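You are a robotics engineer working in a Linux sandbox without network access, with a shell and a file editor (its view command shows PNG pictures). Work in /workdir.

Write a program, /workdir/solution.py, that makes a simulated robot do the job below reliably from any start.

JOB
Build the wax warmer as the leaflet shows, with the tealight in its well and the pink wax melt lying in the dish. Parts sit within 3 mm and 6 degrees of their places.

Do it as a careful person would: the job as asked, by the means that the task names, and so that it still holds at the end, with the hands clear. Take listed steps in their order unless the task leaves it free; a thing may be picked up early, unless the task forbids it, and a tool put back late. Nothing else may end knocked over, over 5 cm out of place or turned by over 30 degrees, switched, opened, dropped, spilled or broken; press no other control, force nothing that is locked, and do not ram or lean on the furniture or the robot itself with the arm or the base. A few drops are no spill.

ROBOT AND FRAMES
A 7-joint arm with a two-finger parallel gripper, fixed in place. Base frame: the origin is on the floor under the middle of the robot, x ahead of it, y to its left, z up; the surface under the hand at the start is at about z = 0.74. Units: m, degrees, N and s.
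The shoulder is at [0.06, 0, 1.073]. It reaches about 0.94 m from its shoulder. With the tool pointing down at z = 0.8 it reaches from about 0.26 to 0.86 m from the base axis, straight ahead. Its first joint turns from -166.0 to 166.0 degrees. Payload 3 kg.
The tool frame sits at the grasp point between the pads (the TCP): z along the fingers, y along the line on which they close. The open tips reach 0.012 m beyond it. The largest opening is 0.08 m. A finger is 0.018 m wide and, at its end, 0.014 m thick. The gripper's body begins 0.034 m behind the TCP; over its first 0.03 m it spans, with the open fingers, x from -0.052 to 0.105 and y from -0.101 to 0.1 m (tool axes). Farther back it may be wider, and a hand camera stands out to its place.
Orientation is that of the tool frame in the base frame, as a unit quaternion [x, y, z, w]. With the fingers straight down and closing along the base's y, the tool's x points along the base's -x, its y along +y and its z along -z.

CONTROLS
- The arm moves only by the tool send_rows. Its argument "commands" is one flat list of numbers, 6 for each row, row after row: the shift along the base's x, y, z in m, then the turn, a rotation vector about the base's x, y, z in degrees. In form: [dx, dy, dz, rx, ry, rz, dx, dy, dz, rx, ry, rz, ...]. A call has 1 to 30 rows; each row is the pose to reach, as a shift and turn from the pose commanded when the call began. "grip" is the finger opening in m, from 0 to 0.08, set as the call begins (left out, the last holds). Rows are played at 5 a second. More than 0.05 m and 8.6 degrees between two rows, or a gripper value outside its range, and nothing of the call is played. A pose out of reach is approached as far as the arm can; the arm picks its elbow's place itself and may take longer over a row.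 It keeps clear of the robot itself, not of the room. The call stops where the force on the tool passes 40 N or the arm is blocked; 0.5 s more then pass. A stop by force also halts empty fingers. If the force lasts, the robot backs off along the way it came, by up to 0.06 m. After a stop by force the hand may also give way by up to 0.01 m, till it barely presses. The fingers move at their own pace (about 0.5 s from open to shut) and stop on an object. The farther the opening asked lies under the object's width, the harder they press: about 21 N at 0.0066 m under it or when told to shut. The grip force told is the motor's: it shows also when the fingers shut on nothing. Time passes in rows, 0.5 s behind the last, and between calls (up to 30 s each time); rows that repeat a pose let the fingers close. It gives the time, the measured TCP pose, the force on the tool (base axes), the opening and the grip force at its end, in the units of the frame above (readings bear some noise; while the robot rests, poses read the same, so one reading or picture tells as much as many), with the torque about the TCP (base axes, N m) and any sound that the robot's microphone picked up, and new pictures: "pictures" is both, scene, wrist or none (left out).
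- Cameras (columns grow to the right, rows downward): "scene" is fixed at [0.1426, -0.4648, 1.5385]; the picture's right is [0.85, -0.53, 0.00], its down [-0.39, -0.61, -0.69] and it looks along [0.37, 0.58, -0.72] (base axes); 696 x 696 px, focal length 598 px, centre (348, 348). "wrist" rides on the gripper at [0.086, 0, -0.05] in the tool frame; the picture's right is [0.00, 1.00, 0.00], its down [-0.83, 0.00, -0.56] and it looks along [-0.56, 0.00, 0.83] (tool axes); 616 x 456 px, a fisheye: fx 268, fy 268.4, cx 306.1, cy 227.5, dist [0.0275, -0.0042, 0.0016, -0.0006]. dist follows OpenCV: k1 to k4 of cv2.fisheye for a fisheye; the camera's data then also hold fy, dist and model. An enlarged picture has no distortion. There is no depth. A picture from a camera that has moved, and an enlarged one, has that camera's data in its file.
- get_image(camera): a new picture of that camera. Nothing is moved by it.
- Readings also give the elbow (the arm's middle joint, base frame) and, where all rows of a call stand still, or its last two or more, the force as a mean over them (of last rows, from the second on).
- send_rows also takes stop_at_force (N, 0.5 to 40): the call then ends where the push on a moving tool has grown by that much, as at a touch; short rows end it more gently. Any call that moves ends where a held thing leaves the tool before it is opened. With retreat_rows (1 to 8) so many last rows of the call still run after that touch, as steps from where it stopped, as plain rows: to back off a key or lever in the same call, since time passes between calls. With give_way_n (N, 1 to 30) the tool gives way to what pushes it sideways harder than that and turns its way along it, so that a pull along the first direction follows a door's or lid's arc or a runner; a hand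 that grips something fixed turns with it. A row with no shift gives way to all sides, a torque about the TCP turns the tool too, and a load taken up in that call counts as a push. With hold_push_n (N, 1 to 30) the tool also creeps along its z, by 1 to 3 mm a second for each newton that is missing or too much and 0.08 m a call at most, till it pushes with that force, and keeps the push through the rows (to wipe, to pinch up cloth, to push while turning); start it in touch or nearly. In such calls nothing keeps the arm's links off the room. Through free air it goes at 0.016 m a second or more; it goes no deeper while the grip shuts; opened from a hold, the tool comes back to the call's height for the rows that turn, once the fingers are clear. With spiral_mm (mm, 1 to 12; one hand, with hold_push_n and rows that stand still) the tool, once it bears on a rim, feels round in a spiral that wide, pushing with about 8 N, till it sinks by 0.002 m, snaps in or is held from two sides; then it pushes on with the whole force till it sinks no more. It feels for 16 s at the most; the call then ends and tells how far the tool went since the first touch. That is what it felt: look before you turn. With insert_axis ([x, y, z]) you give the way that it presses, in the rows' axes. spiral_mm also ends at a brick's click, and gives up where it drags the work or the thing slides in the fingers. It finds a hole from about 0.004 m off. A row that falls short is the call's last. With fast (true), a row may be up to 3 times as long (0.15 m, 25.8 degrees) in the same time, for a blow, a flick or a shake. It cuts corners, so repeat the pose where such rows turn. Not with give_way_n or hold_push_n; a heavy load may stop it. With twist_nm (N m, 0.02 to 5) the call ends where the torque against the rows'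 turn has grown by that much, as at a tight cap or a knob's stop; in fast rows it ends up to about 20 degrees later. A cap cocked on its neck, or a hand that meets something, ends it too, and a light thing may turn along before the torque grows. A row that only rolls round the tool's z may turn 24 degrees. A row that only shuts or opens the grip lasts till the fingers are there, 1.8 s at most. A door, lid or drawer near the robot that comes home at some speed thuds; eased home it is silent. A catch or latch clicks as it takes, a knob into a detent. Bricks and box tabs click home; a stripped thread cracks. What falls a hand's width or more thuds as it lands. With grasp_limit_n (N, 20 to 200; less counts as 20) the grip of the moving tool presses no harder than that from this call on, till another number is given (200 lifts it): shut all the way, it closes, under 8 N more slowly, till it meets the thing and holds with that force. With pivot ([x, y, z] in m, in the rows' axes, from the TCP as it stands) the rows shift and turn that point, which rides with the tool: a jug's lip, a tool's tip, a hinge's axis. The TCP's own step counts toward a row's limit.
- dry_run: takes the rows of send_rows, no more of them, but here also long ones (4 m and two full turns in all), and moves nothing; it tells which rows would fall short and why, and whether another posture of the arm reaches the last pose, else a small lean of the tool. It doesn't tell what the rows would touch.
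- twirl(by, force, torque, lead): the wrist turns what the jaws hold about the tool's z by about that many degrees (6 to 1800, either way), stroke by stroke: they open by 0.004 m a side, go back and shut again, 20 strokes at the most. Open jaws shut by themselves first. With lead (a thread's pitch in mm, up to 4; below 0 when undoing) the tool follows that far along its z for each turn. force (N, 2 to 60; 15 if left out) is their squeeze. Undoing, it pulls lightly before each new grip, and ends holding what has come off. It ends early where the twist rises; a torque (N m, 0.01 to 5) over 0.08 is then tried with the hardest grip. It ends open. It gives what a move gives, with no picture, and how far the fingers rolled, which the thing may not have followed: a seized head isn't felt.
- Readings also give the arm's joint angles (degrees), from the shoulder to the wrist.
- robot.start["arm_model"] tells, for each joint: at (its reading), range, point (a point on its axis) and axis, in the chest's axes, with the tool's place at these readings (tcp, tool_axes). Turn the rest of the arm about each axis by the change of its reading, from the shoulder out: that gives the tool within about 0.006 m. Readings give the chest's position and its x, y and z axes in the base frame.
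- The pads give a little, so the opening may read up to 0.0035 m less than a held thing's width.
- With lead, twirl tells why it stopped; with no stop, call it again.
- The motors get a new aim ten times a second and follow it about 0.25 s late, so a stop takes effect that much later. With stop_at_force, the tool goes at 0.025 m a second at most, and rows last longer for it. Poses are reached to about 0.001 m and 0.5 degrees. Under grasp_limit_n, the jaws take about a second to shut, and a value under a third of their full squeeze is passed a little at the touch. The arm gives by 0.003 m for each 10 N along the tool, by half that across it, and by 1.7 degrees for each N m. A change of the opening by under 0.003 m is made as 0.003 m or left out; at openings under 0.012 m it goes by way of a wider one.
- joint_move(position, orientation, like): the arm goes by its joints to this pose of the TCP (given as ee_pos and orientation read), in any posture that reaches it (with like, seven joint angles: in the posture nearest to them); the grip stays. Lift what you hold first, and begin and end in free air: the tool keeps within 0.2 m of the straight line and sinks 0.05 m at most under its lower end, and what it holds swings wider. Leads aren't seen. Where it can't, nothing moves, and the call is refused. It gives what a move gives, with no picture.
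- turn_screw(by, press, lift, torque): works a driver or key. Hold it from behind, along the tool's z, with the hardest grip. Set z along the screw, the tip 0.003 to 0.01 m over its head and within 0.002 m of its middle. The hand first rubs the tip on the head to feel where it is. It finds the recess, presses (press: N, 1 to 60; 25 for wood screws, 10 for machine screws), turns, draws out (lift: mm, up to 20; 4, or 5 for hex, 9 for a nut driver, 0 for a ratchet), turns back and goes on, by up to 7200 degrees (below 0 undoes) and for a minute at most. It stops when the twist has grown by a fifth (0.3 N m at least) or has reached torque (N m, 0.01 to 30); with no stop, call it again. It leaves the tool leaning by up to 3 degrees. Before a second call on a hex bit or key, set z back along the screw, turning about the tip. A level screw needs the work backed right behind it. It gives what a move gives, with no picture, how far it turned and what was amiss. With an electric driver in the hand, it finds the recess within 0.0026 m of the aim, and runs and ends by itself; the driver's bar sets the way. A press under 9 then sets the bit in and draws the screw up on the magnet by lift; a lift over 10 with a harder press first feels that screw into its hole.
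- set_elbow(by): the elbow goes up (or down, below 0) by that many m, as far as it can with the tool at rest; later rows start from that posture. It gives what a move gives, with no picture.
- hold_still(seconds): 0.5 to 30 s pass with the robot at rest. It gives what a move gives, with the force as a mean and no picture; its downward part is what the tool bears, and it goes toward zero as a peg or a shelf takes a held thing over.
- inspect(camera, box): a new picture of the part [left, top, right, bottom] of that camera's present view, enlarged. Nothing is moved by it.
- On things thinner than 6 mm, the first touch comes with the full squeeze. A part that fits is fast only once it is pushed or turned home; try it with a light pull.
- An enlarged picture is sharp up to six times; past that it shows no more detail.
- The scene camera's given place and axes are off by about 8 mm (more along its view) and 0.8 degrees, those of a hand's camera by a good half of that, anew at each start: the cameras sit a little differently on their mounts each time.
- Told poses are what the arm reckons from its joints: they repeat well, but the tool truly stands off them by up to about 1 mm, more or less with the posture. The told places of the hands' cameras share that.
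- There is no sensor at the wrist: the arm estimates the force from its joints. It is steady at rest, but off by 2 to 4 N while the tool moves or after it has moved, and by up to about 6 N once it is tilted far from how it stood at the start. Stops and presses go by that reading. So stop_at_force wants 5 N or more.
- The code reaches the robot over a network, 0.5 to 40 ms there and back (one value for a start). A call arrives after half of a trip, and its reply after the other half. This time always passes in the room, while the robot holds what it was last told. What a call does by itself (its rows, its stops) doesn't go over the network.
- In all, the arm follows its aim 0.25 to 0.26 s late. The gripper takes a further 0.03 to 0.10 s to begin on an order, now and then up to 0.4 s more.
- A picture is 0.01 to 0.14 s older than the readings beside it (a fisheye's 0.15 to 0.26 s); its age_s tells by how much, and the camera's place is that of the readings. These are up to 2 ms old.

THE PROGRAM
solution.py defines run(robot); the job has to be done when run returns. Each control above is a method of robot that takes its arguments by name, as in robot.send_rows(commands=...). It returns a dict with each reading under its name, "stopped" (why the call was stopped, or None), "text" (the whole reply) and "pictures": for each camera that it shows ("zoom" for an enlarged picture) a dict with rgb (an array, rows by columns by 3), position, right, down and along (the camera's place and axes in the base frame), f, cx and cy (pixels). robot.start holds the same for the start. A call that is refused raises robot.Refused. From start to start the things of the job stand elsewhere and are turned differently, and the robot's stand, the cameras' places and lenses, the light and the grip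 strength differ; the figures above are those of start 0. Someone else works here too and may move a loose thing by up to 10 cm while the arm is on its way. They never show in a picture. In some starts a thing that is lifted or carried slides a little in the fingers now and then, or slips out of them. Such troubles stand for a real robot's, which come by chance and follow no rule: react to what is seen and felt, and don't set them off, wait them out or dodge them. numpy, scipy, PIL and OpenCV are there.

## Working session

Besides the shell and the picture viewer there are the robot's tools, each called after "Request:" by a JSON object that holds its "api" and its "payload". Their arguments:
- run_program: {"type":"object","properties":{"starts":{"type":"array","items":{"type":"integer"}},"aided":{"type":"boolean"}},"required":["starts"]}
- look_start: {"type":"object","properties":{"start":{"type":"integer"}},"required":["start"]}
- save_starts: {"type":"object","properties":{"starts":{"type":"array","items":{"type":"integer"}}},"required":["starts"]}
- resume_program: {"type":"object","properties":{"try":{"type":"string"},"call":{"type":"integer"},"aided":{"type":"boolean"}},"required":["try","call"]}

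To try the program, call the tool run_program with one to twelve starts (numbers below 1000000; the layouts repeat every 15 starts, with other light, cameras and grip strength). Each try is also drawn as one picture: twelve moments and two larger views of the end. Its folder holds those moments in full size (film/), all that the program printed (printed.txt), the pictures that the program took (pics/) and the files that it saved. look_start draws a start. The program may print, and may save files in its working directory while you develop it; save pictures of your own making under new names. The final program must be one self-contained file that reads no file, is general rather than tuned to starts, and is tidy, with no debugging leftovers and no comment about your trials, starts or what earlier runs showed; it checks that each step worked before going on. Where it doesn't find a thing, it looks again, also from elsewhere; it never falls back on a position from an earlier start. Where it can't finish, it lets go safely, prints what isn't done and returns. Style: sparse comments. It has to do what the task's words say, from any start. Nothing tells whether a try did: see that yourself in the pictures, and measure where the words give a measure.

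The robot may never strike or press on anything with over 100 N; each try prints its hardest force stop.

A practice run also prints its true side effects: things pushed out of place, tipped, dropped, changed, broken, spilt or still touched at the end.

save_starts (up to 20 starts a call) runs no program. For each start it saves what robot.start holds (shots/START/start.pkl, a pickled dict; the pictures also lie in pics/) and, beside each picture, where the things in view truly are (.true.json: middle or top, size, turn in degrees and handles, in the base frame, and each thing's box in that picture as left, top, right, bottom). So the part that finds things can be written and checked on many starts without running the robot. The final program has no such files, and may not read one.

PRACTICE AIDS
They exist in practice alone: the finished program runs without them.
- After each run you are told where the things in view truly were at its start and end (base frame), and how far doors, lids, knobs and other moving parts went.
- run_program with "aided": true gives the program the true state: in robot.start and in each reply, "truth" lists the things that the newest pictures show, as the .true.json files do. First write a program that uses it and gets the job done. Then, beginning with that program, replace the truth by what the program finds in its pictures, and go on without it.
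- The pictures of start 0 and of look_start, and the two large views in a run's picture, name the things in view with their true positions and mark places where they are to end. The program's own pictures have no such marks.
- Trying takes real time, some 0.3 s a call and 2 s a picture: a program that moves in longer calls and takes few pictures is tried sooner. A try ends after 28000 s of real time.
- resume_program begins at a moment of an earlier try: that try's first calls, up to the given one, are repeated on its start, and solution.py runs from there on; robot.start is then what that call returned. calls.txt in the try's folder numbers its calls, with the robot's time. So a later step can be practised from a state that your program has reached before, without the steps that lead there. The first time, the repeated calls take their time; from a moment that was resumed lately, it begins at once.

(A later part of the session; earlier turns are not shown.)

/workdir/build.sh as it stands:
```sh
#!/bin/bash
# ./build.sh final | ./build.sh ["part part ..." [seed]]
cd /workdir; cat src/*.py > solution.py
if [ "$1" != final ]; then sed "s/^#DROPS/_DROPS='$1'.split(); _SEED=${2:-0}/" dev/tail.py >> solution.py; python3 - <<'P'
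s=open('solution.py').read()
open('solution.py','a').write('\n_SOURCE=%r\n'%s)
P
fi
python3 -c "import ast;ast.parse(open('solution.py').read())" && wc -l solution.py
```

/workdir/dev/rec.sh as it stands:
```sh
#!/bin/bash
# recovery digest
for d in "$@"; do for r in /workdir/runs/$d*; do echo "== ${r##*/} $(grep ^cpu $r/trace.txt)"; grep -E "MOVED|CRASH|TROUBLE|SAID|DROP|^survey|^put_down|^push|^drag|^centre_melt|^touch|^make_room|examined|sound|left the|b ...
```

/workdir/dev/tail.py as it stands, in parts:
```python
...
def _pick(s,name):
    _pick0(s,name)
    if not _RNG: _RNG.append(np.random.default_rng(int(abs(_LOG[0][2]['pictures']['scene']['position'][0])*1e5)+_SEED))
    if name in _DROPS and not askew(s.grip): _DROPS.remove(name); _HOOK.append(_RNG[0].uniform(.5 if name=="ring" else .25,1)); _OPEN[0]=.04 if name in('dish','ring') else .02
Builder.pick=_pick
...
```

Request:
{"api": "run_program", "payload": {"starts": [60,61,62,63,64,65,66,67,68,69,70,71], "aided": true}}

```text
start 60: the program ran to its end; ended at 238 s after 168 calls; force stops 0; side effects: none; picture: runs/043_start60/film.png
truly, at the start (base frame, m): warmer foot middle [0.61, 0.127, 0.751], turned -4.0 degrees; brass post middle [0.613, 0.353, 0.788], turned -92.0 degrees; brass post middle [0.611, 0.308, 0.788], turned -92.0 degrees; brass post middle [0.61, 0.263, 0.788], turned -92.0 degrees; tealight middle [0.399, 0.253, 0.748], turned -8.0 degrees; dish ring middle [0.54, -0.022, 0.755], turned -88.0 degrees; wax dish middle [0.624, -0.265, 0.755], turned -76.0 degrees; wax melt middle [0.711, 0.237, 0.748], turned -39.0 degrees; ring rest middle [0.54, -0.022, 0.746], turned -108.0 degrees
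truly, at the end (base frame, m): warmer foot middle [0.61, 0.127, 0.751], turned -4.0 degrees; brass post middle [0.569, 0.108, 0.789], turned -111.0 degrees; brass post middle [0.614, 0.173, 0.789], turned -52.0 degrees; brass post middle [0.648, 0.101, 0.789], turned -122.0 degrees; tealight middle [0.61, 0.127, 0.764], turned -38.0 degrees; dish ring middle [0.611, 0.127, 0.827], turned -125.0 degrees; wax dish middle [0.624, -0.265, 0.755], turned -76.0 degrees; wax melt middle [0.711, 0.237, 0.748], turned -39.0 degrees; post holder middle [0.611, 0.308, 0.751], turned -92.0 degrees; ring rest middle [0.538, -0.021, 0.746], turned -109.0 degrees; leaflet middle [0.867, 0.078, 0.873], turned -93.0 degrees

start 61: the program ran to its end; ended at 297 s after 200 calls; force stops 0; side effects: none; picture: runs/043_start61/film.png
truly, at the start (base frame, m): warmer foot middle [0.499, 0.612, 0.751], turned -40.0 degrees; brass post middle [0.31, 0.554, 0.788], turned -24.0 degrees; brass post middle [0.351, 0.536, 0.788], turned -24.0 degrees; brass post middle [0.392, 0.517, 0.788], turned -24.0 degrees; tealight middle [0.281, 0.698, 0.748], turned 176.0 degrees; dish ring middle [0.644, 0.466, 0.755], turned 2.0 degrees; wax dish middle [0.766, 0.357, 0.755], turned 133.0 degrees; wax melt middle [0.256, 0.808, 0.748], turned 23.0 degrees; post holder middle [0.351, 0.536, 0.751], turned -24.0 degrees
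truly, at the end (base frame, m): warmer foot middle [0.5, 0.612, 0.751], turned -40.0 degrees; brass post middle [0.515, 0.569, 0.789], turned 27.0 degrees; brass post middle [0.454, 0.62, 0.789], turned 4.0 degrees; brass post middle [0.529, 0.647, 0.789], turned -73.0 degrees; tealight middle [0.499, 0.612, 0.764], turned 157.0 degrees; dish ring middle [0.499, 0.612, 0.827], turned -40.0 degrees; wax dish middle [0.766, 0.357, 0.755], turned 133.0 degrees; wax melt middle [0.256, 0.808, 0.748], turned 23.0 degrees; post holder middle [0.351, 0.535, 0.751], turned -24.0 degrees; ring rest middle [0.644, 0.466, 0.746], turned -18.0 degrees; leaflet middle [0.78, 0.734, 0.873], turned -43.0 degrees

start 62: the program ran to its end; ended at 372 s after 233 calls; force stops 0; side effects: none; picture: runs/043_start62/film.png
truly, at the start (base frame, m): warmer foot middle [0.319, 0.53, 0.751], turned -140.0 degrees; brass post middle [0.271, 0.796, 0.788], turned -50.0 degrees; brass post middle [0.3, 0.762, 0.788], turned -50.0 degrees; brass post middle [0.328, 0.727, 0.788], turned -50.0 degrees; tealight middle [0.184, 0.727, 0.748], turned 137.0 degrees; dish ring middle [0.5, 0.429, 0.755], turned -24.0 degrees; wax dish middle [0.625, 0.303, 0.755], turned -50.0 degrees; wax melt middle [0.382, 0.662, 0.748], turned -135.0 degrees
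truly, at the end (base frame, m): warmer foot middle [0.319, 0.53, 0.751], turned -140.0 degrees; brass post middle [0.274, 0.522, 0.789], turned -99.0 degrees; brass post middle [0.348, 0.494, 0.789], turned -39.0 degrees; brass post middle [0.335, 0.573, 0.789], turned -70.0 degrees; tealight middle [0.319, 0.53, 0.764], turned 127.0 degrees; dish ring middle [0.319, 0.53, 0.827], turned -20.0 degrees; wax melt middle [0.382, 0.662, 0.748], turned -135.0 degrees; post holder middle [0.3, 0.762, 0.751], turned -50.0 degrees; ring rest middle [0.5, 0.429, 0.746], turned -44.0 degrees; leaflet middle [0.604, 0.793, 0.873], turned -43.0 degrees

start 63: the program ran to its end; ended at 249 s after 171 calls; force stops 0; side effects: none; picture: runs/043_start63/film.png
truly, at the start (base frame, m): warmer foot middle [0.566, 0.191, 0.751], turned 132.0 degrees; brass post middle [0.527, 0.427, 0.788], turned -123.0 degrees; brass post middle [0.502, 0.389, 0.788], turned -123.0 degrees; brass post middle [0.478, 0.351, 0.788], turned -123.0 degrees; tealight middle [0.681, 0.488, 0.748], turned -67.0 degrees; dish ring middle [0.609, -0.002, 0.755], turned -74.0 degrees; wax dish middle [0.58, -0.191, 0.755], turned 6.0 degrees; wax melt middle [0.651, 0.321, 0.748], turned 22.0 degrees; ring rest middle [0.609, -0.002, 0.746], turned -94.0 degrees
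truly, at the end (base frame, m): warmer foot middle [0.566, 0.191, 0.751], turned 132.0 degrees; brass post middle [0.532, 0.16, 0.789], turned -126.0 degrees; brass post middle [0.556, 0.236, 0.789], turned -143.0 degrees; brass post middle [0.61, 0.177, 0.789], turned -146.0 degrees; tealight middle [0.566, 0.19, 0.764], turned -27.0 degrees; dish ring middle [0.566, 0.191, 0.827], turned 12.0 degrees; wax dish middle [0.58, -0.191, 0.755], turned 6.0 degrees; wax melt middle [0.651, 0.321, 0.748], turned 22.0 degrees; post holder middle [0.503, 0.388, 0.751], turned -123.0 degrees; ring rest middle [0.605, 0.0, 0.746], turned -96.0 degrees; leaflet middle [0.891, 0.164, 0.873], turned -90.0 degrees

start 64: the program ran to its end; ended at 245 s after 173 calls; force stops 0; side effects: none; picture: runs/043_start64/film.png
truly, at the start (base frame, m): warmer foot middle [0.557, 0.088, 0.751], turned -4.0 degrees; brass post middle [0.685, 0.293, 0.788], turned -81.0 degrees; brass post middle [0.692, 0.248, 0.788], turned -81.0 degrees; brass post middle [0.699, 0.204, 0.788], turned -81.0 degrees; tealight middle [0.699, 0.015, 0.748], turned 11.0 degrees; dish ring middle [0.52, -0.069, 0.755], turned -74.0 degrees; wax dish middle [0.609, -0.322, 0.755], turned 98.0 degrees; wax melt middle [0.511, 0.232, 0.748], turned -165.0 degrees; post holder middle [0.692, 0.248, 0.751], turned -81.0 degrees
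truly, at the end (base frame, m): warmer foot middle [0.557, 0.088, 0.751], turned -4.0 degrees; brass post middle [0.516, 0.068, 0.789], turned -88.0 degrees; brass post middle [0.561, 0.134, 0.789], turned -51.0 degrees; brass post middle [0.596, 0.062, 0.789], turned -120.0 degrees; tealight middle [0.558, 0.089, 0.764], turned 21.0 degrees; dish ring middle [0.558, 0.088, 0.827], turned -4.0 degrees; wax dish middle [0.609, -0.322, 0.755], turned 98.0 degrees; wax melt middle [0.511, 0.232, 0.748], turned -165.0 degrees; post holder middle [0.691, 0.248, 0.751], turned -81.0 degrees; ring rest middle [0.515, -0.077, 0.746], turned -95.0 degrees; leaflet middle [0.897, 0.021, 0.873], turned -93.0 degrees

start 65: the program ran to its end; ended at 247 s after 169 calls; force stops 0; side effects: none; picture: runs/043_start65/film.png
truly, at the start (base frame, m): warmer foot middle [0.388, 0.668, 0.751], turned -151.0 degrees; brass post middle [0.168, 0.755, 0.788], turned -30.0 degrees; brass post middle [0.207, 0.732, 0.788], turned -30.0 degrees; brass post middle [0.245, 0.709, 0.788], turned -30.0 degrees; tealight middle [0.327, 0.822, 0.748], turned -170.0 degrees; dish ring middle [0.453, 0.476, 0.755], turned -3.0 degrees; wax dish middle [0.564, 0.293, 0.755], turned -102.0 degrees; wax melt middle [0.27, 0.549, 0.748], turned -54.0 degrees; ring rest middle [0.453, 0.476, 0.746], turned -23.0 degrees
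truly, at the end (base frame, m): warmer foot middle [0.388, 0.668, 0.751], turned -151.0 degrees; brass post middle [0.411, 0.628, 0.79], turned 10.0 degrees; brass post middle [0.342, 0.669, 0.789], turned -71.0 degrees; brass post middle [0.412, 0.708, 0.79], turned -70.0 degrees; tealight middle [0.388, 0.669, 0.764], turned 100.0 degrees; dish ring middle [0.388, 0.668, 0.827], turned 89.0 degrees; wax dish middle [0.564, 0.293, 0.755], turned -102.0 degrees; wax melt middle [0.27, 0.549, 0.748], turned -54.0 degrees; leaflet middle [0.522, 0.906, 0.873], turned -56.0 degrees; ring rest middle [0.453, 0.468, 0.746], turned -24.0 degrees; post holder middle [0.207, 0.732, 0.751], turned -30.0 degrees

start 66: the program ran to its end; ended at 253 s after 180 calls; force stops 0; side effects: none; picture: runs/043_start66/film.png
truly, at the start (base frame, m): warmer foot middle [0.625, 0.192, 0.751], turned 163.0 degrees; brass post middle [0.676, 0.411, 0.788], turned -124.0 degrees; brass post middle [0.651, 0.373, 0.788], turned -124.0 degrees; brass post middle [0.626, 0.336, 0.788], turned -124.0 degrees; tealight middle [0.75, 0.323, 0.748], turned 99.0 degrees; dish ring middle [0.536, -0.002, 0.755], turned -66.0 degrees; wax dish middle [0.823, -0.183, 0.755], turned 25.0 degrees; wax melt middle [0.428, 0.32, 0.748], turned -114.0 degrees; post holder middle [0.651, 0.373, 0.751], turned -124.0 degrees
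truly, at the end (base frame, m): warmer foot middle [0.625, 0.192, 0.751], turned 163.0 degrees; brass post middle [0.612, 0.148, 0.789], turned -85.0 degrees; brass post middle [0.594, 0.226, 0.789], turned -114.0 degrees; brass post middle [0.67, 0.202, 0.789], turned -124.0 degrees; tealight middle [0.625, 0.192, 0.764], turned 99.0 degrees; dish ring middle [0.626, 0.192, 0.827], turned 43.0 degrees; wax dish middle [0.823, -0.183, 0.755], turned 25.0 degrees; wax melt middle [0.428, 0.32, 0.748], turned -114.0 degrees; ring rest middle [0.529, 0.0, 0.746], turned -88.0 degrees; post holder middle [0.651, 0.373, 0.751], turned -124.0 degrees; leaflet middle [0.919, 0.248, 0.873], turned -95.0 degrees

start 67: the program ran to its end; ended at 295 s after 203 calls; force stops 0; side effects: none; picture: runs/043_start67/film.png
truly, at the start (base frame, m): warmer foot middle [0.576, -0.024, 0.751], turned 78.0 degrees; brass post middle [0.635, 0.256, 0.788], turned -113.0 degrees; brass post middle [0.618, 0.215, 0.788], turned -113.0 degrees; brass post middle [0.6, 0.173, 0.788], turned -113.0 degrees; tealight middle [0.494, 0.122, 0.748], turned 150.0 degrees; dish ring middle [0.63, -0.237, 0.755], turned -63.0 degrees; wax dish middle [0.645, -0.461, 0.755], turned -57.0 degrees; wax melt middle [0.699, -0.001, 0.748], turned 44.0 degrees; ring rest middle [0.63, -0.237, 0.746], turned -83.0 degrees
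truly, at the end (base frame, m): warmer foot middle [0.576, -0.024, 0.751], turned 78.0 degrees; brass post middle [0.531, -0.014, 0.789], turned -133.0 degrees; brass post middle [0.59, -0.068, 0.789], turned 167.0 degrees; brass post middle [0.607, 0.01, 0.789], turned -150.0 degrees; tealight middle [0.576, -0.024, 0.764], turned 130.0 degrees; dish ring middle [0.576, -0.024, 0.827], turned -42.0 degrees; wax dish middle [0.645, -0.461, 0.755], turned -57.0 degrees; wax melt middle [0.699, -0.001, 0.748], turned 44.0 degrees; post holder middle [0.618, 0.215, 0.751], turned -113.0 degrees; ring rest middle [0.625, -0.238, 0.746], turned -81.0 degrees; leaflet middle [0.911, -0.098, 0.873], turned -98.0 degrees

start 68: the program ran to its end; ended at 244 s after 168 calls; force stops 0; side effects: none; picture: runs/043_start68/film.png
truly, at the start (base frame, m): warmer foot middle [0.48, 0.004, 0.751], turned 44.0 degrees; brass post middle [0.634, 0.159, 0.788], turned -64.0 degrees; brass post middle [0.653, 0.118, 0.788], turned -64.0 degrees; brass post middle [0.673, 0.078, 0.788], turned -64.0 degrees; tealight middle [0.715, -0.026, 0.748], turned -81.0 degrees; dish ring middle [0.611, -0.209, 0.755], turned -97.0 degrees; wax dish middle [0.535, -0.347, 0.755], turned 122.0 degrees; wax melt middle [0.639, 0.253, 0.748], turned 75.0 degrees; ring rest middle [0.611, -0.209, 0.746], turned -117.0 degrees
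truly, at the end (base frame, m): warmer foot middle [0.48, 0.004, 0.751], turned 44.0 degrees; brass post middle [0.448, 0.037, 0.789], turned -104.0 degrees; brass post middle [0.467, -0.04, 0.789], turned -44.0 degrees; brass post middle [0.525, 0.015, 0.789], turned -43.0 degrees; tealight middle [0.479, 0.004, 0.764], turned -72.0 degrees; dish ring middle [0.48, 0.004, 0.827], turned 44.0 degrees; wax melt middle [0.639, 0.253, 0.748], turned 75.0 degrees; post holder middle [0.653, 0.118, 0.751], turned -64.0 degrees; ring rest middle [0.608, -0.205, 0.746], turned -119.0 degrees; leaflet middle [0.933, -0.055, 0.873], turned -94.0 degrees

start 69: the program ran to its end; ended at 241 s after 170 calls; force stops 0; side effects: none; picture: runs/043_start69/film.png
truly, at the start (base frame, m): warmer foot middle [0.399, 0.541, 0.751], turned -136.0 degrees; brass post middle [0.285, 0.747, 0.788], turned -30.0 degrees; brass post middle [0.324, 0.724, 0.788], turned -30.0 degrees; brass post middle [0.363, 0.701, 0.788], turned -30.0 degrees; tealight middle [0.268, 0.572, 0.748], turned -37.0 degrees; dish ring middle [0.535, 0.42, 0.755], turned 4.0 degrees; wax dish middle [0.69, 0.328, 0.755], turned -98.0 degrees; wax melt middle [0.453, 0.737, 0.748], turned 11.0 degrees; ring rest middle [0.535, 0.42, 0.746], turned -16.0 degrees
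truly, at the end (base frame, m): warmer foot middle [0.399, 0.541, 0.751], turned -136.0 degrees; brass post middle [0.354, 0.529, 0.789], turned -71.0 degrees; brass post middle [0.431, 0.508, 0.789], turned -70.0 degrees; brass post middle [0.411, 0.585, 0.789], turned -70.0 degrees; tealight middle [0.398, 0.54, 0.764], turned -3.0 degrees; dish ring middle [0.399, 0.541, 0.827], turned 104.0 degrees; wax dish middle [0.69, 0.328, 0.755], turned -98.0 degrees; wax melt middle [0.453, 0.737, 0.748], turned 11.0 degrees; post holder middle [0.324, 0.724, 0.751], turned -30.0 degrees; ring rest middle [0.534, 0.419, 0.746], turned -16.0 degrees; leaflet middle [0.588, 0.815, 0.873], turned -42.0 degrees

start 70: the program ran to its end; ended at 271 s after 181 calls; force stops 0; side effects: none; picture: runs/043_start70/film.png
truly, at the start (base frame, m): warmer foot middle [0.391, 0.4, 0.751], turned 38.0 degrees; brass post middle [0.351, 0.671, 0.788], turned -46.0 degrees; brass post middle [0.382, 0.639, 0.788], turned -46.0 degrees; brass post middle [0.413, 0.606, 0.788], turned -46.0 degrees; tealight middle [0.42, 0.752, 0.748], turned 104.0 degrees; dish ring middle [0.551, 0.306, 0.755], turned -28.0 degrees; wax dish middle [0.692, 0.21, 0.755], turned -153.0 degrees; wax melt middle [0.489, 0.461, 0.748], turned 66.0 degrees; ring rest middle [0.551, 0.306, 0.746], turned -48.0 degrees
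truly, at the end (base frame, m): warmer foot middle [0.391, 0.4, 0.751], turned 38.0 degrees; brass post middle [0.374, 0.358, 0.789], turned -56.0 degrees; brass post middle [0.363, 0.437, 0.789], turned -6.0 degrees; brass post middle [0.437, 0.407, 0.79], turned -76.0 degrees; tealight middle [0.391, 0.401, 0.764], turned -46.0 degrees; dish ring middle [0.391, 0.401, 0.827], turned 38.0 degrees; wax dish middle [0.692, 0.21, 0.755], turned -153.0 degrees; wax melt middle [0.489, 0.461, 0.748], turned 66.0 degrees; post holder middle [0.382, 0.639, 0.751], turned -46.0 degrees; ring rest middle [0.55, 0.307, 0.746], turned -48.0 degrees; leaflet middle [0.692, 0.636, 0.873], turned -24.0 degrees

start 71: the program ran to its end; ended at 245 s after 172 calls; force stops 0; side effects: none; picture: runs/043_start71/film.png
truly, at the start (base frame, m): warmer foot middle [0.469, 0.46, 0.751], turned -61.0 degrees; brass post middle [0.467, 0.631, 0.788], turned -44.0 degrees; brass post middle [0.5, 0.6, 0.788], turned -44.0 degrees; brass post middle [0.532, 0.569, 0.788], turned -44.0 degrees; tealight middle [0.413, 0.786, 0.748], turned -116.0 degrees; dish ring middle [0.62, 0.36, 0.755], turned -42.0 degrees; wax dish middle [0.605, 0.142, 0.755], turned 140.0 degrees; wax melt middle [0.296, 0.423, 0.748], turned -3.0 degrees; ring rest middle [0.62, 0.36, 0.746], turned -62.0 degrees; post holder middle [0.5, 0.6, 0.751], turned -44.0 degrees
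truly, at the end (base frame, m): warmer foot middle [0.469, 0.46, 0.751], turned -61.0 degrees; brass post middle [0.468, 0.414, 0.789], turned -4.0 degrees; brass post middle [0.429, 0.483, 0.789], turned -94.0 degrees; brass post middle [0.509, 0.482, 0.789], turned -84.0 degrees; tealight middle [0.469, 0.46, 0.764], turned 85.0 degrees; dish ring middle [0.469, 0.46, 0.827], turned -61.0 degrees; wax dish middle [0.605, 0.142, 0.755], turned 140.0 degrees; wax melt middle [0.296, 0.423, 0.748], turned -3.0 degrees; post holder middle [0.5, 0.6, 0.751], turned -44.0 degrees; ring rest middle [0.619, 0.359, 0.746], turned -62.0 degrees; leaflet middle [0.709, 0.654, 0.873], turned -32.0 degrees
```

```bash
cd /workdir && N=14 dev/rec.sh 043
```

```text
== 043_start60 cpu 27 calls 167
DROP 9 12
MOVED dish ring [0.611, 0.117, 0.835] -121.0 0
ex True [610.7 116.5 832. ] lean 0.0 yaw -0
== 043_start61 cpu 33 calls 199
DROP 15 18
MOVED dish ring [0.497, 0.606, 0.807] 84.0 50
ex True [498.5 606.  805.2] lean 50.0 yaw 165
put_down
touch_down
MOVED dish ring [0.341, 0.706, 0.743] -66.0 0
ex True [341.3 705.9 740. ] lean 0.0 yaw 10
MOVED dish ring [0.419, 0.748, 0.743] -65.0 0
== 043_start62 cpu 49 calls 232
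DROP 9 14
MOVED dish ring [0.373, 0.492, 0.795] -90.0 74
ex True [371.6 493.7 794.2] lean 74.1 yaw -60
put_down
touch_down
MOVED dish ring [0.225, 0.665, 0.743] -39.0 0
ex True [225.2 665.1 740. ] lean 0.0 yaw -90
#174 t274 rows13  [279.1 550.  875.3] F [ 0.4 -0.9  0.1] w0.0 stopped in row 12: the held thing left the tool
MOVED dish ring [0.328, 0.535, 0.807] -6.0 49
ex True [326.6 536.  805. ] lean 49.0 yaw 5
put_down
touch_down
MOVED dish ring [0.222, 0.666, 0.743] 5.0 0
ex True [222.2 666.  740. ] lean 0.0 yaw -0
== 043_start63 cpu 27 calls 170
DROP 9 13
MOVED dish ring [0.585, 0.116, 0.759] -110.0 17
ex True [584.3 116.2 756.8] lean 17.0 yaw -177
== 043_start64 cpu 27 calls 172
DROP 8 14
MOVED dish ring [0.545, 0.011, 0.759] -109.0 17
ex True [544.7  12.6 756.8] lean 16.9 yaw 91
== 043_start65 cpu 28 calls 168
DROP 11 20
MOVED dish ring [0.412, 0.566, 0.761] 47.0 6
ex True [412.1 565.7 758. ] lean 6.1 yaw 0
== 043_start66 cpu 29 calls 179
DROP 9 14
MOVED dish ring [0.602, 0.134, 0.763] -78.0 21
ex True [601.7 135.9 759.9] lean 20.6 yaw -90
== 043_start67 cpu 33 calls 202
#54 t83 rows15  [599.7 166.8 909.6] F [-0.8 -0.9  1.6] w0.0 stopped in row 4: the held thing left the tool
ex True [600.  173.1 745.6] lean 0.1 yaw 67
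#146 t206 rows8  [ 585.9 -244.8  778.6] F [-0.5 -0.9  0.6] w0.9 stopped in row 5: the held thing left the tool
ex True [ 628.7 -236.3  752. ] lean 0.0 yaw -90
DROP 12 15
MOVED dish ring [0.575, -0.035, 0.835] -40.0 0
ex True [575.4 -35.7 832.1] lean 0.0 yaw 90
== 043_start68 cpu 26 calls 167
DROP 13 16
MOVED dish ring [0.529, -0.05, 0.76] -55.0 18
ex True [528.8 -48.8 757.2] lean 17.7 yaw -176
== 043_start69 cpu 28 calls 169
DROP 17 20
MOVED dish ring [0.404, 0.541, 0.835] 99.0 0
ex True [403.2 541.2 832.1] lean 0.0 yaw 90
== 043_start70 cpu 35 calls 180
ex True [390.5 401.  756.5] lean 0.0 yaw -163
DROP 13 16
MOVED dish ring [0.533, 0.265, 0.753] -20.0 10
ex True [533.2 266.  749.9] lean 10.4 yaw -2
== 043_start71 cpu 27 calls 171
DROP 11 14
MOVED dish ring [0.477, 0.453, 0.835] -61.0 0
ex True [477.9 453.5 832.1] lean 0.0 yaw 0
```

```bash
cd /workdir && cp -r src /tmp/src_043 && sed -i 's/_RNG\[0\].uniform(.5 if name=="ring" else .25,1)/_RNG[0].uniform(.55,.95)/' dev/tail.py && ./build.sh "tealight post3 ring dish melt" 21
```

```text
2329 solution.py
```

Request:
{"api": "run_program", "payload": {"starts": [72,73,74,75,76,77,78,79,80,81], "aided": true}}

```text
start 72: the program ran to its end; ended at 492 s after 321 calls; force stops 0; side effects: none; picture: runs/044_start72/film.png
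truly, at the start (base frame, m): warmer foot middle [0.448, 0.557, 0.751], turned -50.0 degrees; brass post middle [0.194, 0.696, 0.788], turned -28.0 degrees; brass post middle [0.234, 0.674, 0.788], turned -28.0 degrees; brass post middle [0.273, 0.653, 0.788], turned -28.0 degrees; tealight middle [0.291, 0.791, 0.748], turned -128.0 degrees; dish ring middle [0.529, 0.349, 0.755], turned -33.0 degrees; wax dish middle [0.737, 0.375, 0.755], turned -35.0 degrees; wax melt middle [0.348, 0.675, 0.748], turned 25.0 degrees; post holder middle [0.234, 0.674, 0.751], turned -28.0 degrees; ring rest middle [0.529, 0.349, 0.746], turned -53.0 degrees
truly, at the end (base frame, m): warmer foot middle [0.448, 0.557, 0.751], turned -50.0 degrees; brass post middle [0.455, 0.512, 0.789], turned -16.0 degrees; brass post middle [0.404, 0.573, 0.789], turned -89.0 degrees; tealight middle [0.447, 0.557, 0.764], turned 137.0 degrees; dish ring middle [0.447, 0.557, 0.827], turned 70.0 degrees; wax dish middle [0.447, 0.556, 0.836], turned -3.0 degrees; wax melt middle [0.447, 0.557, 0.842], turned -138.0 degrees; leaflet middle [0.657, 0.74, 0.873], turned -56.0 degrees; ring rest middle [0.525, 0.345, 0.746], turned -52.0 degrees; post holder middle [0.234, 0.674, 0.751], turned -28.0 degrees

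start 73: the program ran to its end; ended at 636 s after 409 calls; force stops 0; side effects: none; picture: runs/044_start73/film.png
truly, at the start (base frame, m): warmer foot middle [0.626, 0.04, 0.751], turned 165.0 degrees; brass post middle [0.614, 0.291, 0.788], turned -91.0 degrees; brass post middle [0.612, 0.246, 0.788], turned -91.0 degrees; brass post middle [0.611, 0.201, 0.788], turned -91.0 degrees; tealight middle [0.461, 0.01, 0.748], turned -69.0 degrees; dish ring middle [0.525, -0.142, 0.755], turned -85.0 degrees; wax dish middle [0.62, -0.327, 0.755], turned -166.0 degrees; wax melt middle [0.531, 0.176, 0.748], turned -170.0 degrees; post holder middle [0.612, 0.246, 0.751], turned -91.0 degrees
truly, at the end (base frame, m): warmer foot middle [0.626, 0.04, 0.751], turned 165.0 degrees; brass post middle [0.594, 0.073, 0.79], turned -139.0 degrees; brass post middle [0.614, -0.004, 0.789], turned -64.0 degrees; tealight middle [0.627, 0.04, 0.764], turned -69.0 degrees; dish ring middle [0.626, 0.041, 0.827], turned 165.0 degrees; wax dish middle [0.625, 0.04, 0.836], turned -156.0 degrees; wax melt middle [0.624, 0.042, 0.842], turned -161.0 degrees; leaflet middle [0.84, -0.04, 0.873], turned -85.0 degrees; post holder middle [0.612, 0.246, 0.751], turned -91.0 degrees; ring rest middle [0.522, -0.141, 0.746], turned -106.0 degrees

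start 74: the program ran to its end; ended at 580 s after 386 calls; force stops 0; side effects: none; picture: runs/044_start74/film.png
truly, at the start (base frame, m): warmer foot middle [0.55, 0.093, 0.751], turned 47.0 degrees; brass post middle [0.554, 0.351, 0.788], turned -72.0 degrees; brass post middle [0.568, 0.308, 0.788], turned -72.0 degrees; brass post middle [0.582, 0.266, 0.788], turned -72.0 degrees; tealight middle [0.733, 0.116, 0.748], turned 39.0 degrees; dish ring middle [0.677, -0.133, 0.755], turned -99.0 degrees; wax dish middle [0.837, -0.219, 0.755], turned 2.0 degrees; wax melt middle [0.752, 0.214, 0.748], turned -68.0 degrees; ring rest middle [0.677, -0.133, 0.746], turned -119.0 degrees
truly, at the end (base frame, m): warmer foot middle [0.55, 0.093, 0.751], turned 47.0 degrees; brass post middle [0.517, 0.124, 0.79], turned -118.0 degrees; brass post middle [0.54, 0.048, 0.79], turned -69.0 degrees; brass post middle [0.594, 0.106, 0.789], turned -112.0 degrees; dish ring middle [0.55, 0.092, 0.827], turned -73.0 degrees; wax dish middle [0.549, 0.092, 0.836], turned -1.0 degrees; wax melt middle [0.551, 0.093, 0.842], turned -85.0 degrees; post holder middle [0.568, 0.308, 0.751], turned -72.0 degrees; ring rest middle [0.676, -0.133, 0.746], turned -119.0 degrees; leaflet middle [0.924, 0.119, 0.873], turned -91.0 degrees

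start 75: the program ran to its end; ended at 606 s after 383 calls; force stops 0; side effects: none; picture: runs/044_start75/film.png
truly, at the start (base frame, m): warmer foot middle [0.61, 0.127, 0.751], turned -4.0 degrees; brass post middle [0.613, 0.352, 0.788], turned -92.0 degrees; brass post middle [0.612, 0.307, 0.788], turned -92.0 degrees; brass post middle [0.61, 0.263, 0.788], turned -92.0 degrees; tealight middle [0.399, 0.253, 0.748], turned -8.0 degrees; dish ring middle [0.54, -0.023, 0.755], turned -88.0 degrees; wax dish middle [0.624, -0.266, 0.755], turned -76.0 degrees; wax melt middle [0.711, 0.236, 0.748], turned -39.0 degrees; post holder middle [0.612, 0.307, 0.751], turned -92.0 degrees; ring rest middle [0.54, -0.022, 0.746], turned -108.0 degrees
truly, at the end (base frame, m): warmer foot middle [0.61, 0.127, 0.751], turned -5.0 degrees; brass post middle [0.569, 0.107, 0.789], turned -138.0 degrees; brass post middle [0.614, 0.173, 0.789], turned -62.0 degrees; brass post middle [0.648, 0.101, 0.789], turned -134.0 degrees; tealight middle [0.61, 0.128, 0.764], turned -51.0 degrees; dish ring middle [0.611, 0.128, 0.827], turned -4.0 degrees; wax dish middle [0.61, 0.127, 0.835], turned -43.0 degrees; wax melt middle [0.612, 0.13, 0.841], turned -39.0 degrees; leaflet middle [0.867, 0.077, 0.873], turned -93.0 degrees; ring rest middle [0.536, -0.02, 0.746], turned -110.0 degrees; post holder middle [0.611, 0.307, 0.751], turned -92.0 degrees

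start 76: the program ran to its end; ended at 834 s after 530 calls; force stops 0; side effects: none; picture: runs/044_start76/film.png
truly, at the start (base frame, m): warmer foot middle [0.499, 0.612, 0.751], turned -40.0 degrees; brass post middle [0.31, 0.554, 0.788], turned -24.0 degrees; brass post middle [0.351, 0.536, 0.788], turned -24.0 degrees; brass post middle [0.392, 0.517, 0.788], turned -24.0 degrees; tealight middle [0.281, 0.698, 0.748], turned 176.0 degrees; dish ring middle [0.644, 0.466, 0.755], turned 2.0 degrees; wax dish middle [0.766, 0.357, 0.755], turned 133.0 degrees; wax melt middle [0.256, 0.808, 0.748], turned 23.0 degrees; post holder middle [0.351, 0.536, 0.751], turned -24.0 degrees; ring rest middle [0.644, 0.466, 0.746], turned -18.0 degrees
truly, at the end (base frame, m): warmer foot middle [0.499, 0.612, 0.751], turned -40.0 degrees; brass post middle [0.515, 0.569, 0.789], turned 93.0 degrees; brass post middle [0.454, 0.62, 0.789], turned -25.0 degrees; dish ring middle [0.499, 0.611, 0.827], turned 80.0 degrees; wax dish middle [0.499, 0.61, 0.835], turned 148.0 degrees; wax melt middle [0.499, 0.611, 0.841], turned 2.0 degrees; post holder middle [0.351, 0.535, 0.751], turned -24.0 degrees; ring rest middle [0.644, 0.466, 0.746], turned -18.0 degrees; leaflet middle [0.78, 0.734, 0.873], turned -43.0 degrees

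start 77: the program ran to its end; ended at 1938 s after 1159 calls; force stops 0; side effects: none; picture: runs/044_start77/film.png
truly, at the start (base frame, m): warmer foot middle [0.319, 0.53, 0.751], turned -140.0 degrees; brass post middle [0.271, 0.796, 0.788], turned -50.0 degrees; brass post middle [0.3, 0.762, 0.788], turned -50.0 degrees; brass post middle [0.328, 0.727, 0.788], turned -50.0 degrees; tealight middle [0.184, 0.727, 0.748], turned 137.0 degrees; dish ring middle [0.5, 0.429, 0.755], turned -24.0 degrees; wax dish middle [0.625, 0.303, 0.755], turned -50.0 degrees; wax melt middle [0.382, 0.662, 0.748], turned -135.0 degrees
truly, at the end (base frame, m): warmer foot middle [0.319, 0.53, 0.751], turned -140.0 degrees; brass post middle [0.274, 0.522, 0.789], turned -26.0 degrees; brass post middle [0.348, 0.494, 0.789], turned 103.0 degrees; brass post middle [0.335, 0.573, 0.789], turned -60.0 degrees; tealight middle [0.319, 0.53, 0.764], turned -124.0 degrees; dish ring middle [0.319, 0.529, 0.827], turned -20.0 degrees; wax dish middle [0.319, 0.528, 0.835], turned -23.0 degrees; wax melt middle [0.356, 0.605, 0.748], turned -147.0 degrees; post holder middle [0.3, 0.761, 0.751], turned -51.0 degrees; ring rest middle [0.5, 0.429, 0.746], turned -44.0 degrees; leaflet middle [0.604, 0.793, 0.873], turned -43.0 degrees
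Stopped: the melt cannot be reached. Not set in: melt.

start 78: the program ran to its end; ended at 455 s after 291 calls; force stops 0; side effects: none; picture: runs/044_start78/film.png
truly, at the start (base frame, m): warmer foot middle [0.566, 0.191, 0.751], turned 132.0 degrees; brass post middle [0.527, 0.427, 0.788], turned -123.0 degrees; brass post middle [0.502, 0.389, 0.788], turned -123.0 degrees; brass post middle [0.478, 0.351, 0.788], turned -123.0 degrees; tealight middle [0.681, 0.488, 0.748], turned -67.0 degrees; dish ring middle [0.609, -0.002, 0.755], turned -74.0 degrees; wax dish middle [0.58, -0.191, 0.755], turned 6.0 degrees; wax melt middle [0.651, 0.321, 0.748], turned 22.0 degrees; ring rest middle [0.609, -0.002, 0.746], turned -94.0 degrees; post holder middle [0.502, 0.389, 0.751], turned -123.0 degrees
truly, at the end (base frame, m): warmer foot middle [0.566, 0.191, 0.751], turned 132.0 degrees; brass post middle [0.532, 0.16, 0.789], turned -128.0 degrees; brass post middle [0.556, 0.236, 0.789], turned -143.0 degrees; tealight middle [0.565, 0.191, 0.764], turned -33.0 degrees; dish ring middle [0.566, 0.191, 0.827], turned 12.0 degrees; wax dish middle [0.565, 0.191, 0.835], turned 42.0 degrees; wax melt middle [0.567, 0.192, 0.841], turned 21.0 degrees; ring rest middle [0.605, -0.001, 0.746], turned -95.0 degrees; post holder middle [0.502, 0.389, 0.751], turned -123.0 degrees; leaflet middle [0.891, 0.164, 0.873], turned -90.0 degrees

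start 79: the program ran to its end; ended at 756 s after 483 calls; force stops 0; side effects: none; picture: runs/044_start79/film.png
truly, at the start (base frame, m): warmer foot middle [0.558, 0.088, 0.751], turned -4.0 degrees; brass post middle [0.685, 0.293, 0.788], turned -81.0 degrees; brass post middle [0.692, 0.248, 0.788], turned -81.0 degrees; brass post middle [0.699, 0.204, 0.788], turned -81.0 degrees; tealight middle [0.699, 0.014, 0.748], turned 11.0 degrees; dish ring middle [0.52, -0.07, 0.755], turned -74.0 degrees; wax dish middle [0.609, -0.322, 0.755], turned 98.0 degrees; wax melt middle [0.511, 0.232, 0.748], turned -165.0 degrees; ring rest middle [0.52, -0.07, 0.746], turned -94.0 degrees; post holder middle [0.692, 0.248, 0.751], turned -81.0 degrees; leaflet middle [0.897, 0.02, 0.873], turned -93.0 degrees
truly, at the end (base frame, m): warmer foot middle [0.558, 0.088, 0.751], turned -4.0 degrees; brass post middle [0.516, 0.068, 0.789], turned 125.0 degrees; brass post middle [0.561, 0.134, 0.789], turned -61.0 degrees; dish ring middle [0.557, 0.087, 0.827], turned -124.0 degrees; wax dish middle [0.557, 0.087, 0.835], turned 82.0 degrees; wax melt middle [0.557, 0.086, 0.841], turned 123.0 degrees; ring rest middle [0.515, -0.069, 0.746], turned -95.0 degrees; post holder middle [0.692, 0.248, 0.751], turned -81.0 degrees; leaflet middle [0.897, 0.02, 0.873], turned -93.0 degrees

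start 80: the program ran to its end; ended at 402 s after 269 calls; force stops 0; side effects: none; picture: runs/044_start80/film.png
truly, at the start (base frame, m): warmer foot middle [0.388, 0.668, 0.751], turned -151.0 degrees; brass post middle [0.168, 0.755, 0.788], turned -30.0 degrees; brass post middle [0.207, 0.732, 0.788], turned -30.0 degrees; brass post middle [0.245, 0.709, 0.788], turned -30.0 degrees; tealight middle [0.327, 0.822, 0.748], turned -170.0 degrees; dish ring middle [0.453, 0.476, 0.755], turned -3.0 degrees; wax dish middle [0.564, 0.293, 0.755], turned -102.0 degrees; wax melt middle [0.27, 0.549, 0.748], turned -54.0 degrees; post holder middle [0.207, 0.732, 0.751], turned -30.0 degrees
truly, at the end (base frame, m): warmer foot middle [0.388, 0.668, 0.751], turned -151.0 degrees; brass post middle [0.41, 0.628, 0.789], turned -6.0 degrees; brass post middle [0.342, 0.669, 0.789], turned -60.0 degrees; brass post middle [0.412, 0.708, 0.789], turned -59.0 degrees; tealight middle [0.389, 0.668, 0.764], turned 108.0 degrees; dish ring middle [0.388, 0.669, 0.827], turned 89.0 degrees; wax dish middle [0.389, 0.668, 0.836], turned -111.0 degrees; wax melt middle [0.387, 0.668, 0.841], turned -54.0 degrees; post holder middle [0.207, 0.732, 0.751], turned -30.0 degrees; ring rest middle [0.451, 0.473, 0.746], turned -23.0 degrees; leaflet middle [0.522, 0.906, 0.873], turned -56.0 degrees

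start 81: the program ran to its end; ended at 452 s after 300 calls; force stops 0; side effects: none; picture: runs/044_start81/film.png
truly, at the start (base frame, m): warmer foot middle [0.625, 0.192, 0.751], turned 163.0 degrees; brass post middle [0.676, 0.411, 0.788], turned -124.0 degrees; brass post middle [0.651, 0.373, 0.788], turned -124.0 degrees; brass post middle [0.626, 0.336, 0.788], turned -124.0 degrees; tealight middle [0.75, 0.323, 0.748], turned 99.0 degrees; dish ring middle [0.536, -0.002, 0.755], turned -66.0 degrees; wax dish middle [0.823, -0.183, 0.755], turned 25.0 degrees; wax melt middle [0.428, 0.32, 0.748], turned -114.0 degrees
truly, at the end (base frame, m): warmer foot middle [0.625, 0.192, 0.751], turned 163.0 degrees; brass post middle [0.612, 0.148, 0.789], turned -158.0 degrees; brass post middle [0.594, 0.226, 0.789], turned -124.0 degrees; tealight middle [0.625, 0.193, 0.764], turned 91.0 degrees; dish ring middle [0.625, 0.192, 0.827], turned -77.0 degrees; wax dish middle [0.624, 0.191, 0.836], turned 56.0 degrees; wax melt middle [0.625, 0.191, 0.841], turned -127.0 degrees; post holder middle [0.651, 0.373, 0.751], turned -124.0 degrees; ring rest middle [0.529, -0.001, 0.746], turned -87.0 degrees; leaflet middle [0.919, 0.248, 0.873], turned -95.0 degrees
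```

```bash
cd /workdir && for r in runs/044*; do echo "${r##*/} $(grep ^cpu $r/trace.txt) troubles $(grep -c TROUBLE $r/trace.txt) surveys $(grep -c ^survey $r/trace.txt) $(cat $r/printed.txt | head -2)"; done
```

```text
044_start72 cpu 56 calls 312 troubles 6 surveys 2 
044_start73 cpu 67 calls 400 troubles 6 surveys 1 
044_start74 cpu 63 calls 377 troubles 6 surveys 1 
044_start75 cpu 72 calls 374 troubles 5 surveys 1 
044_start76 cpu 111 calls 521 troubles 12 surveys 1 
044_start77 cpu 295 calls 1150 troubles 38 surveys 36 Stopped: the melt cannot be reached. Not set in: melt.
044_start78 cpu 56 calls 282 troubles 5 surveys 1 
044_start79 cpu 75 calls 474 troubles 8 surveys 3 
044_start80 cpu 45 calls 260 troubles 5 surveys 1 
044_start81 cpu 45 calls 291 troubles 5 surveys 2 
```

```bash
cd /workdir && for r in 73 75; do echo == $r; n=$(grep -n "DROP" runs/044_start$r/trace.txt | tail -1 | cut -d: -f1); tail -n +$n runs/044_start$r/trace.txt | grep -v "joint fit" | cut -c1-165 | head -40; grep -E "confirm (ring|dish)|fit (ring|dish) zoom" runs/044_start$r/trace.txt | grep fit | tail -3 | cut -c1-165; done
```

```text
== 73
DROP on purpose row 11 14
  #377 t600 rows14  [626.1  40.  900. ] F [-3.3  2.4 -0.1] w0.0 
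TROUBLE Dropped it slipped out of the fingers
recover melt
  #378 t601 rows2 {'grip': 0.037} [626.1  40.  900. ] F [-3.3  2.5 -0.1] w37.1 
  #379 t603 rows9  [626.1  40.4 939.9] F [-3.8  0.7 -0.6] w37.1 
find melt
examine melt
  #380 t605 rows4  [625.6  40.1 998.1] F [-2.7  0.5 -0.3] w37.1 
  MOVED wax melt [0.531, 0.176, 0.748] [0.619, 0.05, 0.841] -170.0 -161.0 0
  #382 t609 rows18  [626.4  40.1 998.5] F [-1.7 -0.9  1.1] w37.1 
  #384 t612 rows3  [619.8  50.4 980.6] F [-2.8 -0.6  1.9] w37.1 
  #386 t616 rows18  [619.9  50.  980.9] F [-3.   0.8  1.5] w37.1 
    examined True [619.9  50.2 832.7] lean 0.0 yaw 90
centre_melt
drag melt
  #388 t620 rows5 {'grip': 0.0, 'grasp_limit_n': 30} [619.9  50.  980.9] F [-3.   0.9  1.5] w0.0 
  #389 t622 rows7  [619.6  49.8 891.8] F [-1.9  0.8  1.4] w0.0 
  #390 t624 rows5 {'stop_at_force': 7.0} [620.6  50.4 864.5] F [-2.5  1.1  2.1] w0.0 
  #391 t626 rows14 {'stop_at_force': 5} [620.6  50.6 862.4] F [-2.7  0.6  2.6] w0.0 stopped in row 10: force
  #392 t630 rows16 {'hold_push_n': 5} [626.6  40.3 862.3] F [-4.3  3.2  6.4] w0.0 
  #393 t632 rows9  [626.1  40.8 900.8] F [-2.5  1.1 -1.1] w0.0 
  #394 t634 rows2 {'grip': 0.037} [626.1  40.8 900.8] F [-2.5  1.1 -1.1] w37.1 
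confirm dish
    fit700 @395 fit ring zoom q0.79 e0.79 n61 [626.5  40.5 824. ] lean 0.0 yaw 15 d[0.3 0.2 0.1] ERR[ 0.5 -0.5 -0. ] tilt0 x5
    fit705 @396 confirm dish zoom q0.96 e0.96 n202 [625.2  40.1 820.4] lean 0.3 yaw 15 d[-1.3 -0.4 -0.5] ERR[ 0.2  0.1 -1.1] tilt0
confirm melt
    fit706 @397 fit dish zoom q0.94 e0.93 n198 [625.3  40.1 820.3] lean 0.0 yaw 14 d[-1.2 -0.4 -0.6] ERR[ 0.3  0.1 -1.2] tilt0
    fit707 @398 confirm melt zoom q0.93 e0.95 n120 [625.1  41.8 831.8] lean 0.0 yaw 18 d[-0.8  1.5 -0. ] ERR[ 1.1 -0.2 -1.7] tilt0
  #399 t636 rows8  [626.2  40.7 981. ] F [-2.9  1.9 -0.9] w37.1 
cpu 67 calls 400
    fit700 @395 fit ring zoom q0.79 e0.79 n61 [626.5  40.5 824. ] lean 0.0 yaw 15 d[0.3 0.2 0.1] ERR[ 0.5 -0.5 -0. ] tilt0 x5
    fit705 @396 confirm dish zoom q0.96 e0.96 n202 [625.2  40.1 820.4] lean 0.3 yaw 15 d[-1.3 -0.4 -0.5] ERR[ 0.2  0.1 -1.1] tilt0
    fit706 @397 fit dish zoom q0.94 e0.93 n198 [625.3  40.1 820.3] lean 0.0 yaw 14 d[-1.2 -0.4 -0.6] ERR[ 0.3  0.1 -1.2] tilt0
== 75
DROP on purpose row 10 13
  #342 t554 rows13  [611.  128.7 900.8] F [ 0.8  1.2 -2.1] w0.0 
TROUBLE Dropped it slipped out of the fingers
recover melt
  #343 t555 rows2 {'grip': 0.037} [611.1 128.7 900.8] F [ 0.8  1.2 -2.1] w37.1 
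  #344 t557 rows9  [610.8 128.8 940.8] F [-0.7  1.5 -2.2] w37.1 
find melt
examine melt
  #345 t558 rows4  [610.6 128.3 997.8] F [-1.9  0.2 -1.4] w37.1 
  MOVED wax melt [0.711, 0.236, 0.748] [0.617, 0.134, 0.841] -39.0 -38.0 0
  #347 t563 rows18  [610.7 128.6 997.7] F [ 0.6  0.2 -2. ] w37.1 
  #349 t566 rows3  [617.7 135.4 980.3] F [-1.4 -0.1 -1.6] w37.1 
  #351 t570 rows18  [618.  134.7 980.6] F [ 1.2  1.2 -1.8] w37.1 
    examined True [617.2 134.8 832.2] lean 0.0 yaw 91
centre_melt
drag melt
  #353 t575 rows5 {'grip': 0.0, 'grasp_limit_n': 30} [618.  134.7 980.5] F [ 1.2  1.2 -1.8] w0.0 
  #354 t577 rows7  [617.4 135.2 891.2] F [-0.5  1.1 -1.1] w0.0 
  #355 t579 rows5 {'stop_at_force': 7.0} [617.6 135.2 864.2] F [ 0.   0.4 -0.8] w0.0 
  #356 t581 rows14 {'stop_at_force': 5} [617.6 135.  862.9] F [-0.3  0.8 -0.7] w0.0 stopped in row 10: force
  #357 t584 rows13 {'hold_push_n': 5} [612.5 129.8 863. ] F [1.4 2.6 5.8] w0.0 
  #358 t587 rows9  [610.6 128.4 899.5] F [-0.1 -0.1 -2.1] w0.0 
  #359 t588 rows2 {'grip': 0.037} [610.6 128.4 899.5] F [-0.1 -0.1 -2. ] w37.1 
confirm dish
    fit615 @360 fit ring zoom q0.64 e0.64 n49 [611.8 129.  823.7] lean 0.0 yaw -35 d[ 0.9  0.4 -0.2] ERR[ 0.9  1.  -0.3] tilt0 x5
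    fit620 @361 confirm dish zoom q0.96 e0.96 n201 [610.4 128.1 820.1] lean 0.2 yaw -35 d[-1.4 -0.9 -0.6] ERR[ 0.5  1.1 -0.4] tilt0
confirm melt
    fit621 @362 fit dish zoom q0.97 e0.96 n202 [610.5 128.1 820. ] lean 0.0 yaw -35 d[-1.4 -0.9 -0.7] ERR[ 0.5  1.1 -0.5] tilt0
    fit622 @363 confirm melt zoom q0.93 e0.95 n121 [612.5 130.8 831.6] lean 0.0 yaw -27 d[1.3 2.3 0.1] ERR[ 0.5  0.8 -0.9] tilt0
find melt
examine melt
  #364 t590 rows6  [612.9 131.5 979.9] F [-0.3 -0.1 -1.9] w37.1 
  #366 t594 rows18  [612.7 131.2 980.2] F [-0.5  0.4 -1.6] w37.1 
  #368 t598 rows3  [612.7 131.2 980.2] F [-0.6  0.4 -1.5] w37.1 
  #370 t602 rows18  [612.3 130.6 980.2] F [-0.9  1.2 -0.8] w37.1 
    examined True [612.1 130.6 831.7] lean 0.0 yaw -0
    fit675 @372 fit dish zoom q0.98 e0.97 n188 [610.5 127.9 820.2] lean 0.0 yaw -35 d[-0.  -0.2  0.1] ERR[ 0.5  0.9 -0.3] tilt0
  #373 t606 rows8  [ 611.9  130.5 1059.7] F [-0.4  1.9 -1.5] w37.1 
cpu 72 calls 374
    fit620 @361 confirm dish zoom q0.96 e0.96 n201 [610.4 128.1 820.1] lean 0.2 yaw -35 d[-1.4 -0.9 -0.6] ERR[ 0.5  1.1 -0.4] tilt0
    fit621 @362 fit dish zoom q0.97 e0.96 n202 [610.5 128.1 820. ] lean 0.0 yaw -35 d[-1.4 -0.9 -0.7] ERR[ 0.5  1.1 -0.5] tilt0
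    fit675 @372 fit dish zoom q0.98 e0.97 n188 [610.5 127.9 820.2] lean 0.0 yaw -35 d[-0.  -0.2  0.1] ERR[ 0.5  0.9 -0.3] tilt0
```

```bash
cd /workdir && N=90 W=120 dev/rec.sh 044_start77 | awk '!s[$0]++' | head -60
```

```text
== 044_start77 cpu 295 calls 1150
DROP 12 17
MOVED tealight [0.315, 0.534, 0.769] 126.0 19
ex True [313.9 535.8 762.4] lean 17.9 yaw -1
#99 t156 rows18  [331.6 588.9 915.4] F [ 0.3  1.2 -0.3] w0.0 heard: thud | stopped in row 10: the held thing left the 
MOVED wax melt [0.389, 0.674, 0.748] -127.0 0
ex True [379. 653. 746.] lean 90.0 yaw -52
put_down
touch_down
#119 t187 rows25  [417.5 600.9 919.4] F [1.  0.5 0.2] w0.0 heard: thud, thud | stopped in row 6: the held thing left t
ex True [429.1 591.2 746. ] lean 90.0 yaw -51
ex True [227.8 662.9 740. ] lean 0.0 yaw 0
DROP 14 18
ex False 
survey
ex True [273.8 521.9 762. ] lean 0.0 yaw 0
DROP 11 14
MOVED dish ring [0.327, 0.522, 0.835] -21.0 0
ex True [327.1 522.3 832.1] lean 0.0 yaw -0
DROP 16 20
MOVED wax dish [0.346, 0.515, 0.846] -13.0 6
ex True [347.3 514.  830.9] lean 5.6 yaw 91
DROP 7 13
MOVED wax melt [0.356, 0.605, 0.748] -147.0 0
ex True [355.4 605.5 740. ] lean 0.0 yaw -90
TROUBLE Hemmed the melt cannot be reached
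make_room melt
TROUBLE Trouble the melt cannot be moved clear
ex True [352.3 603.7 744.9] lean 29.2 yaw 4
ex True [351.3 603.8 746.2] lean 34.0 yaw -11
2    ex False 
ex True [351.8 602.7 746.2] lean 33.9 yaw 156
ex True [351.8 602.3 745.6] lean 30.8 yaw 154
TROUBLE Trouble the melt was not found
```

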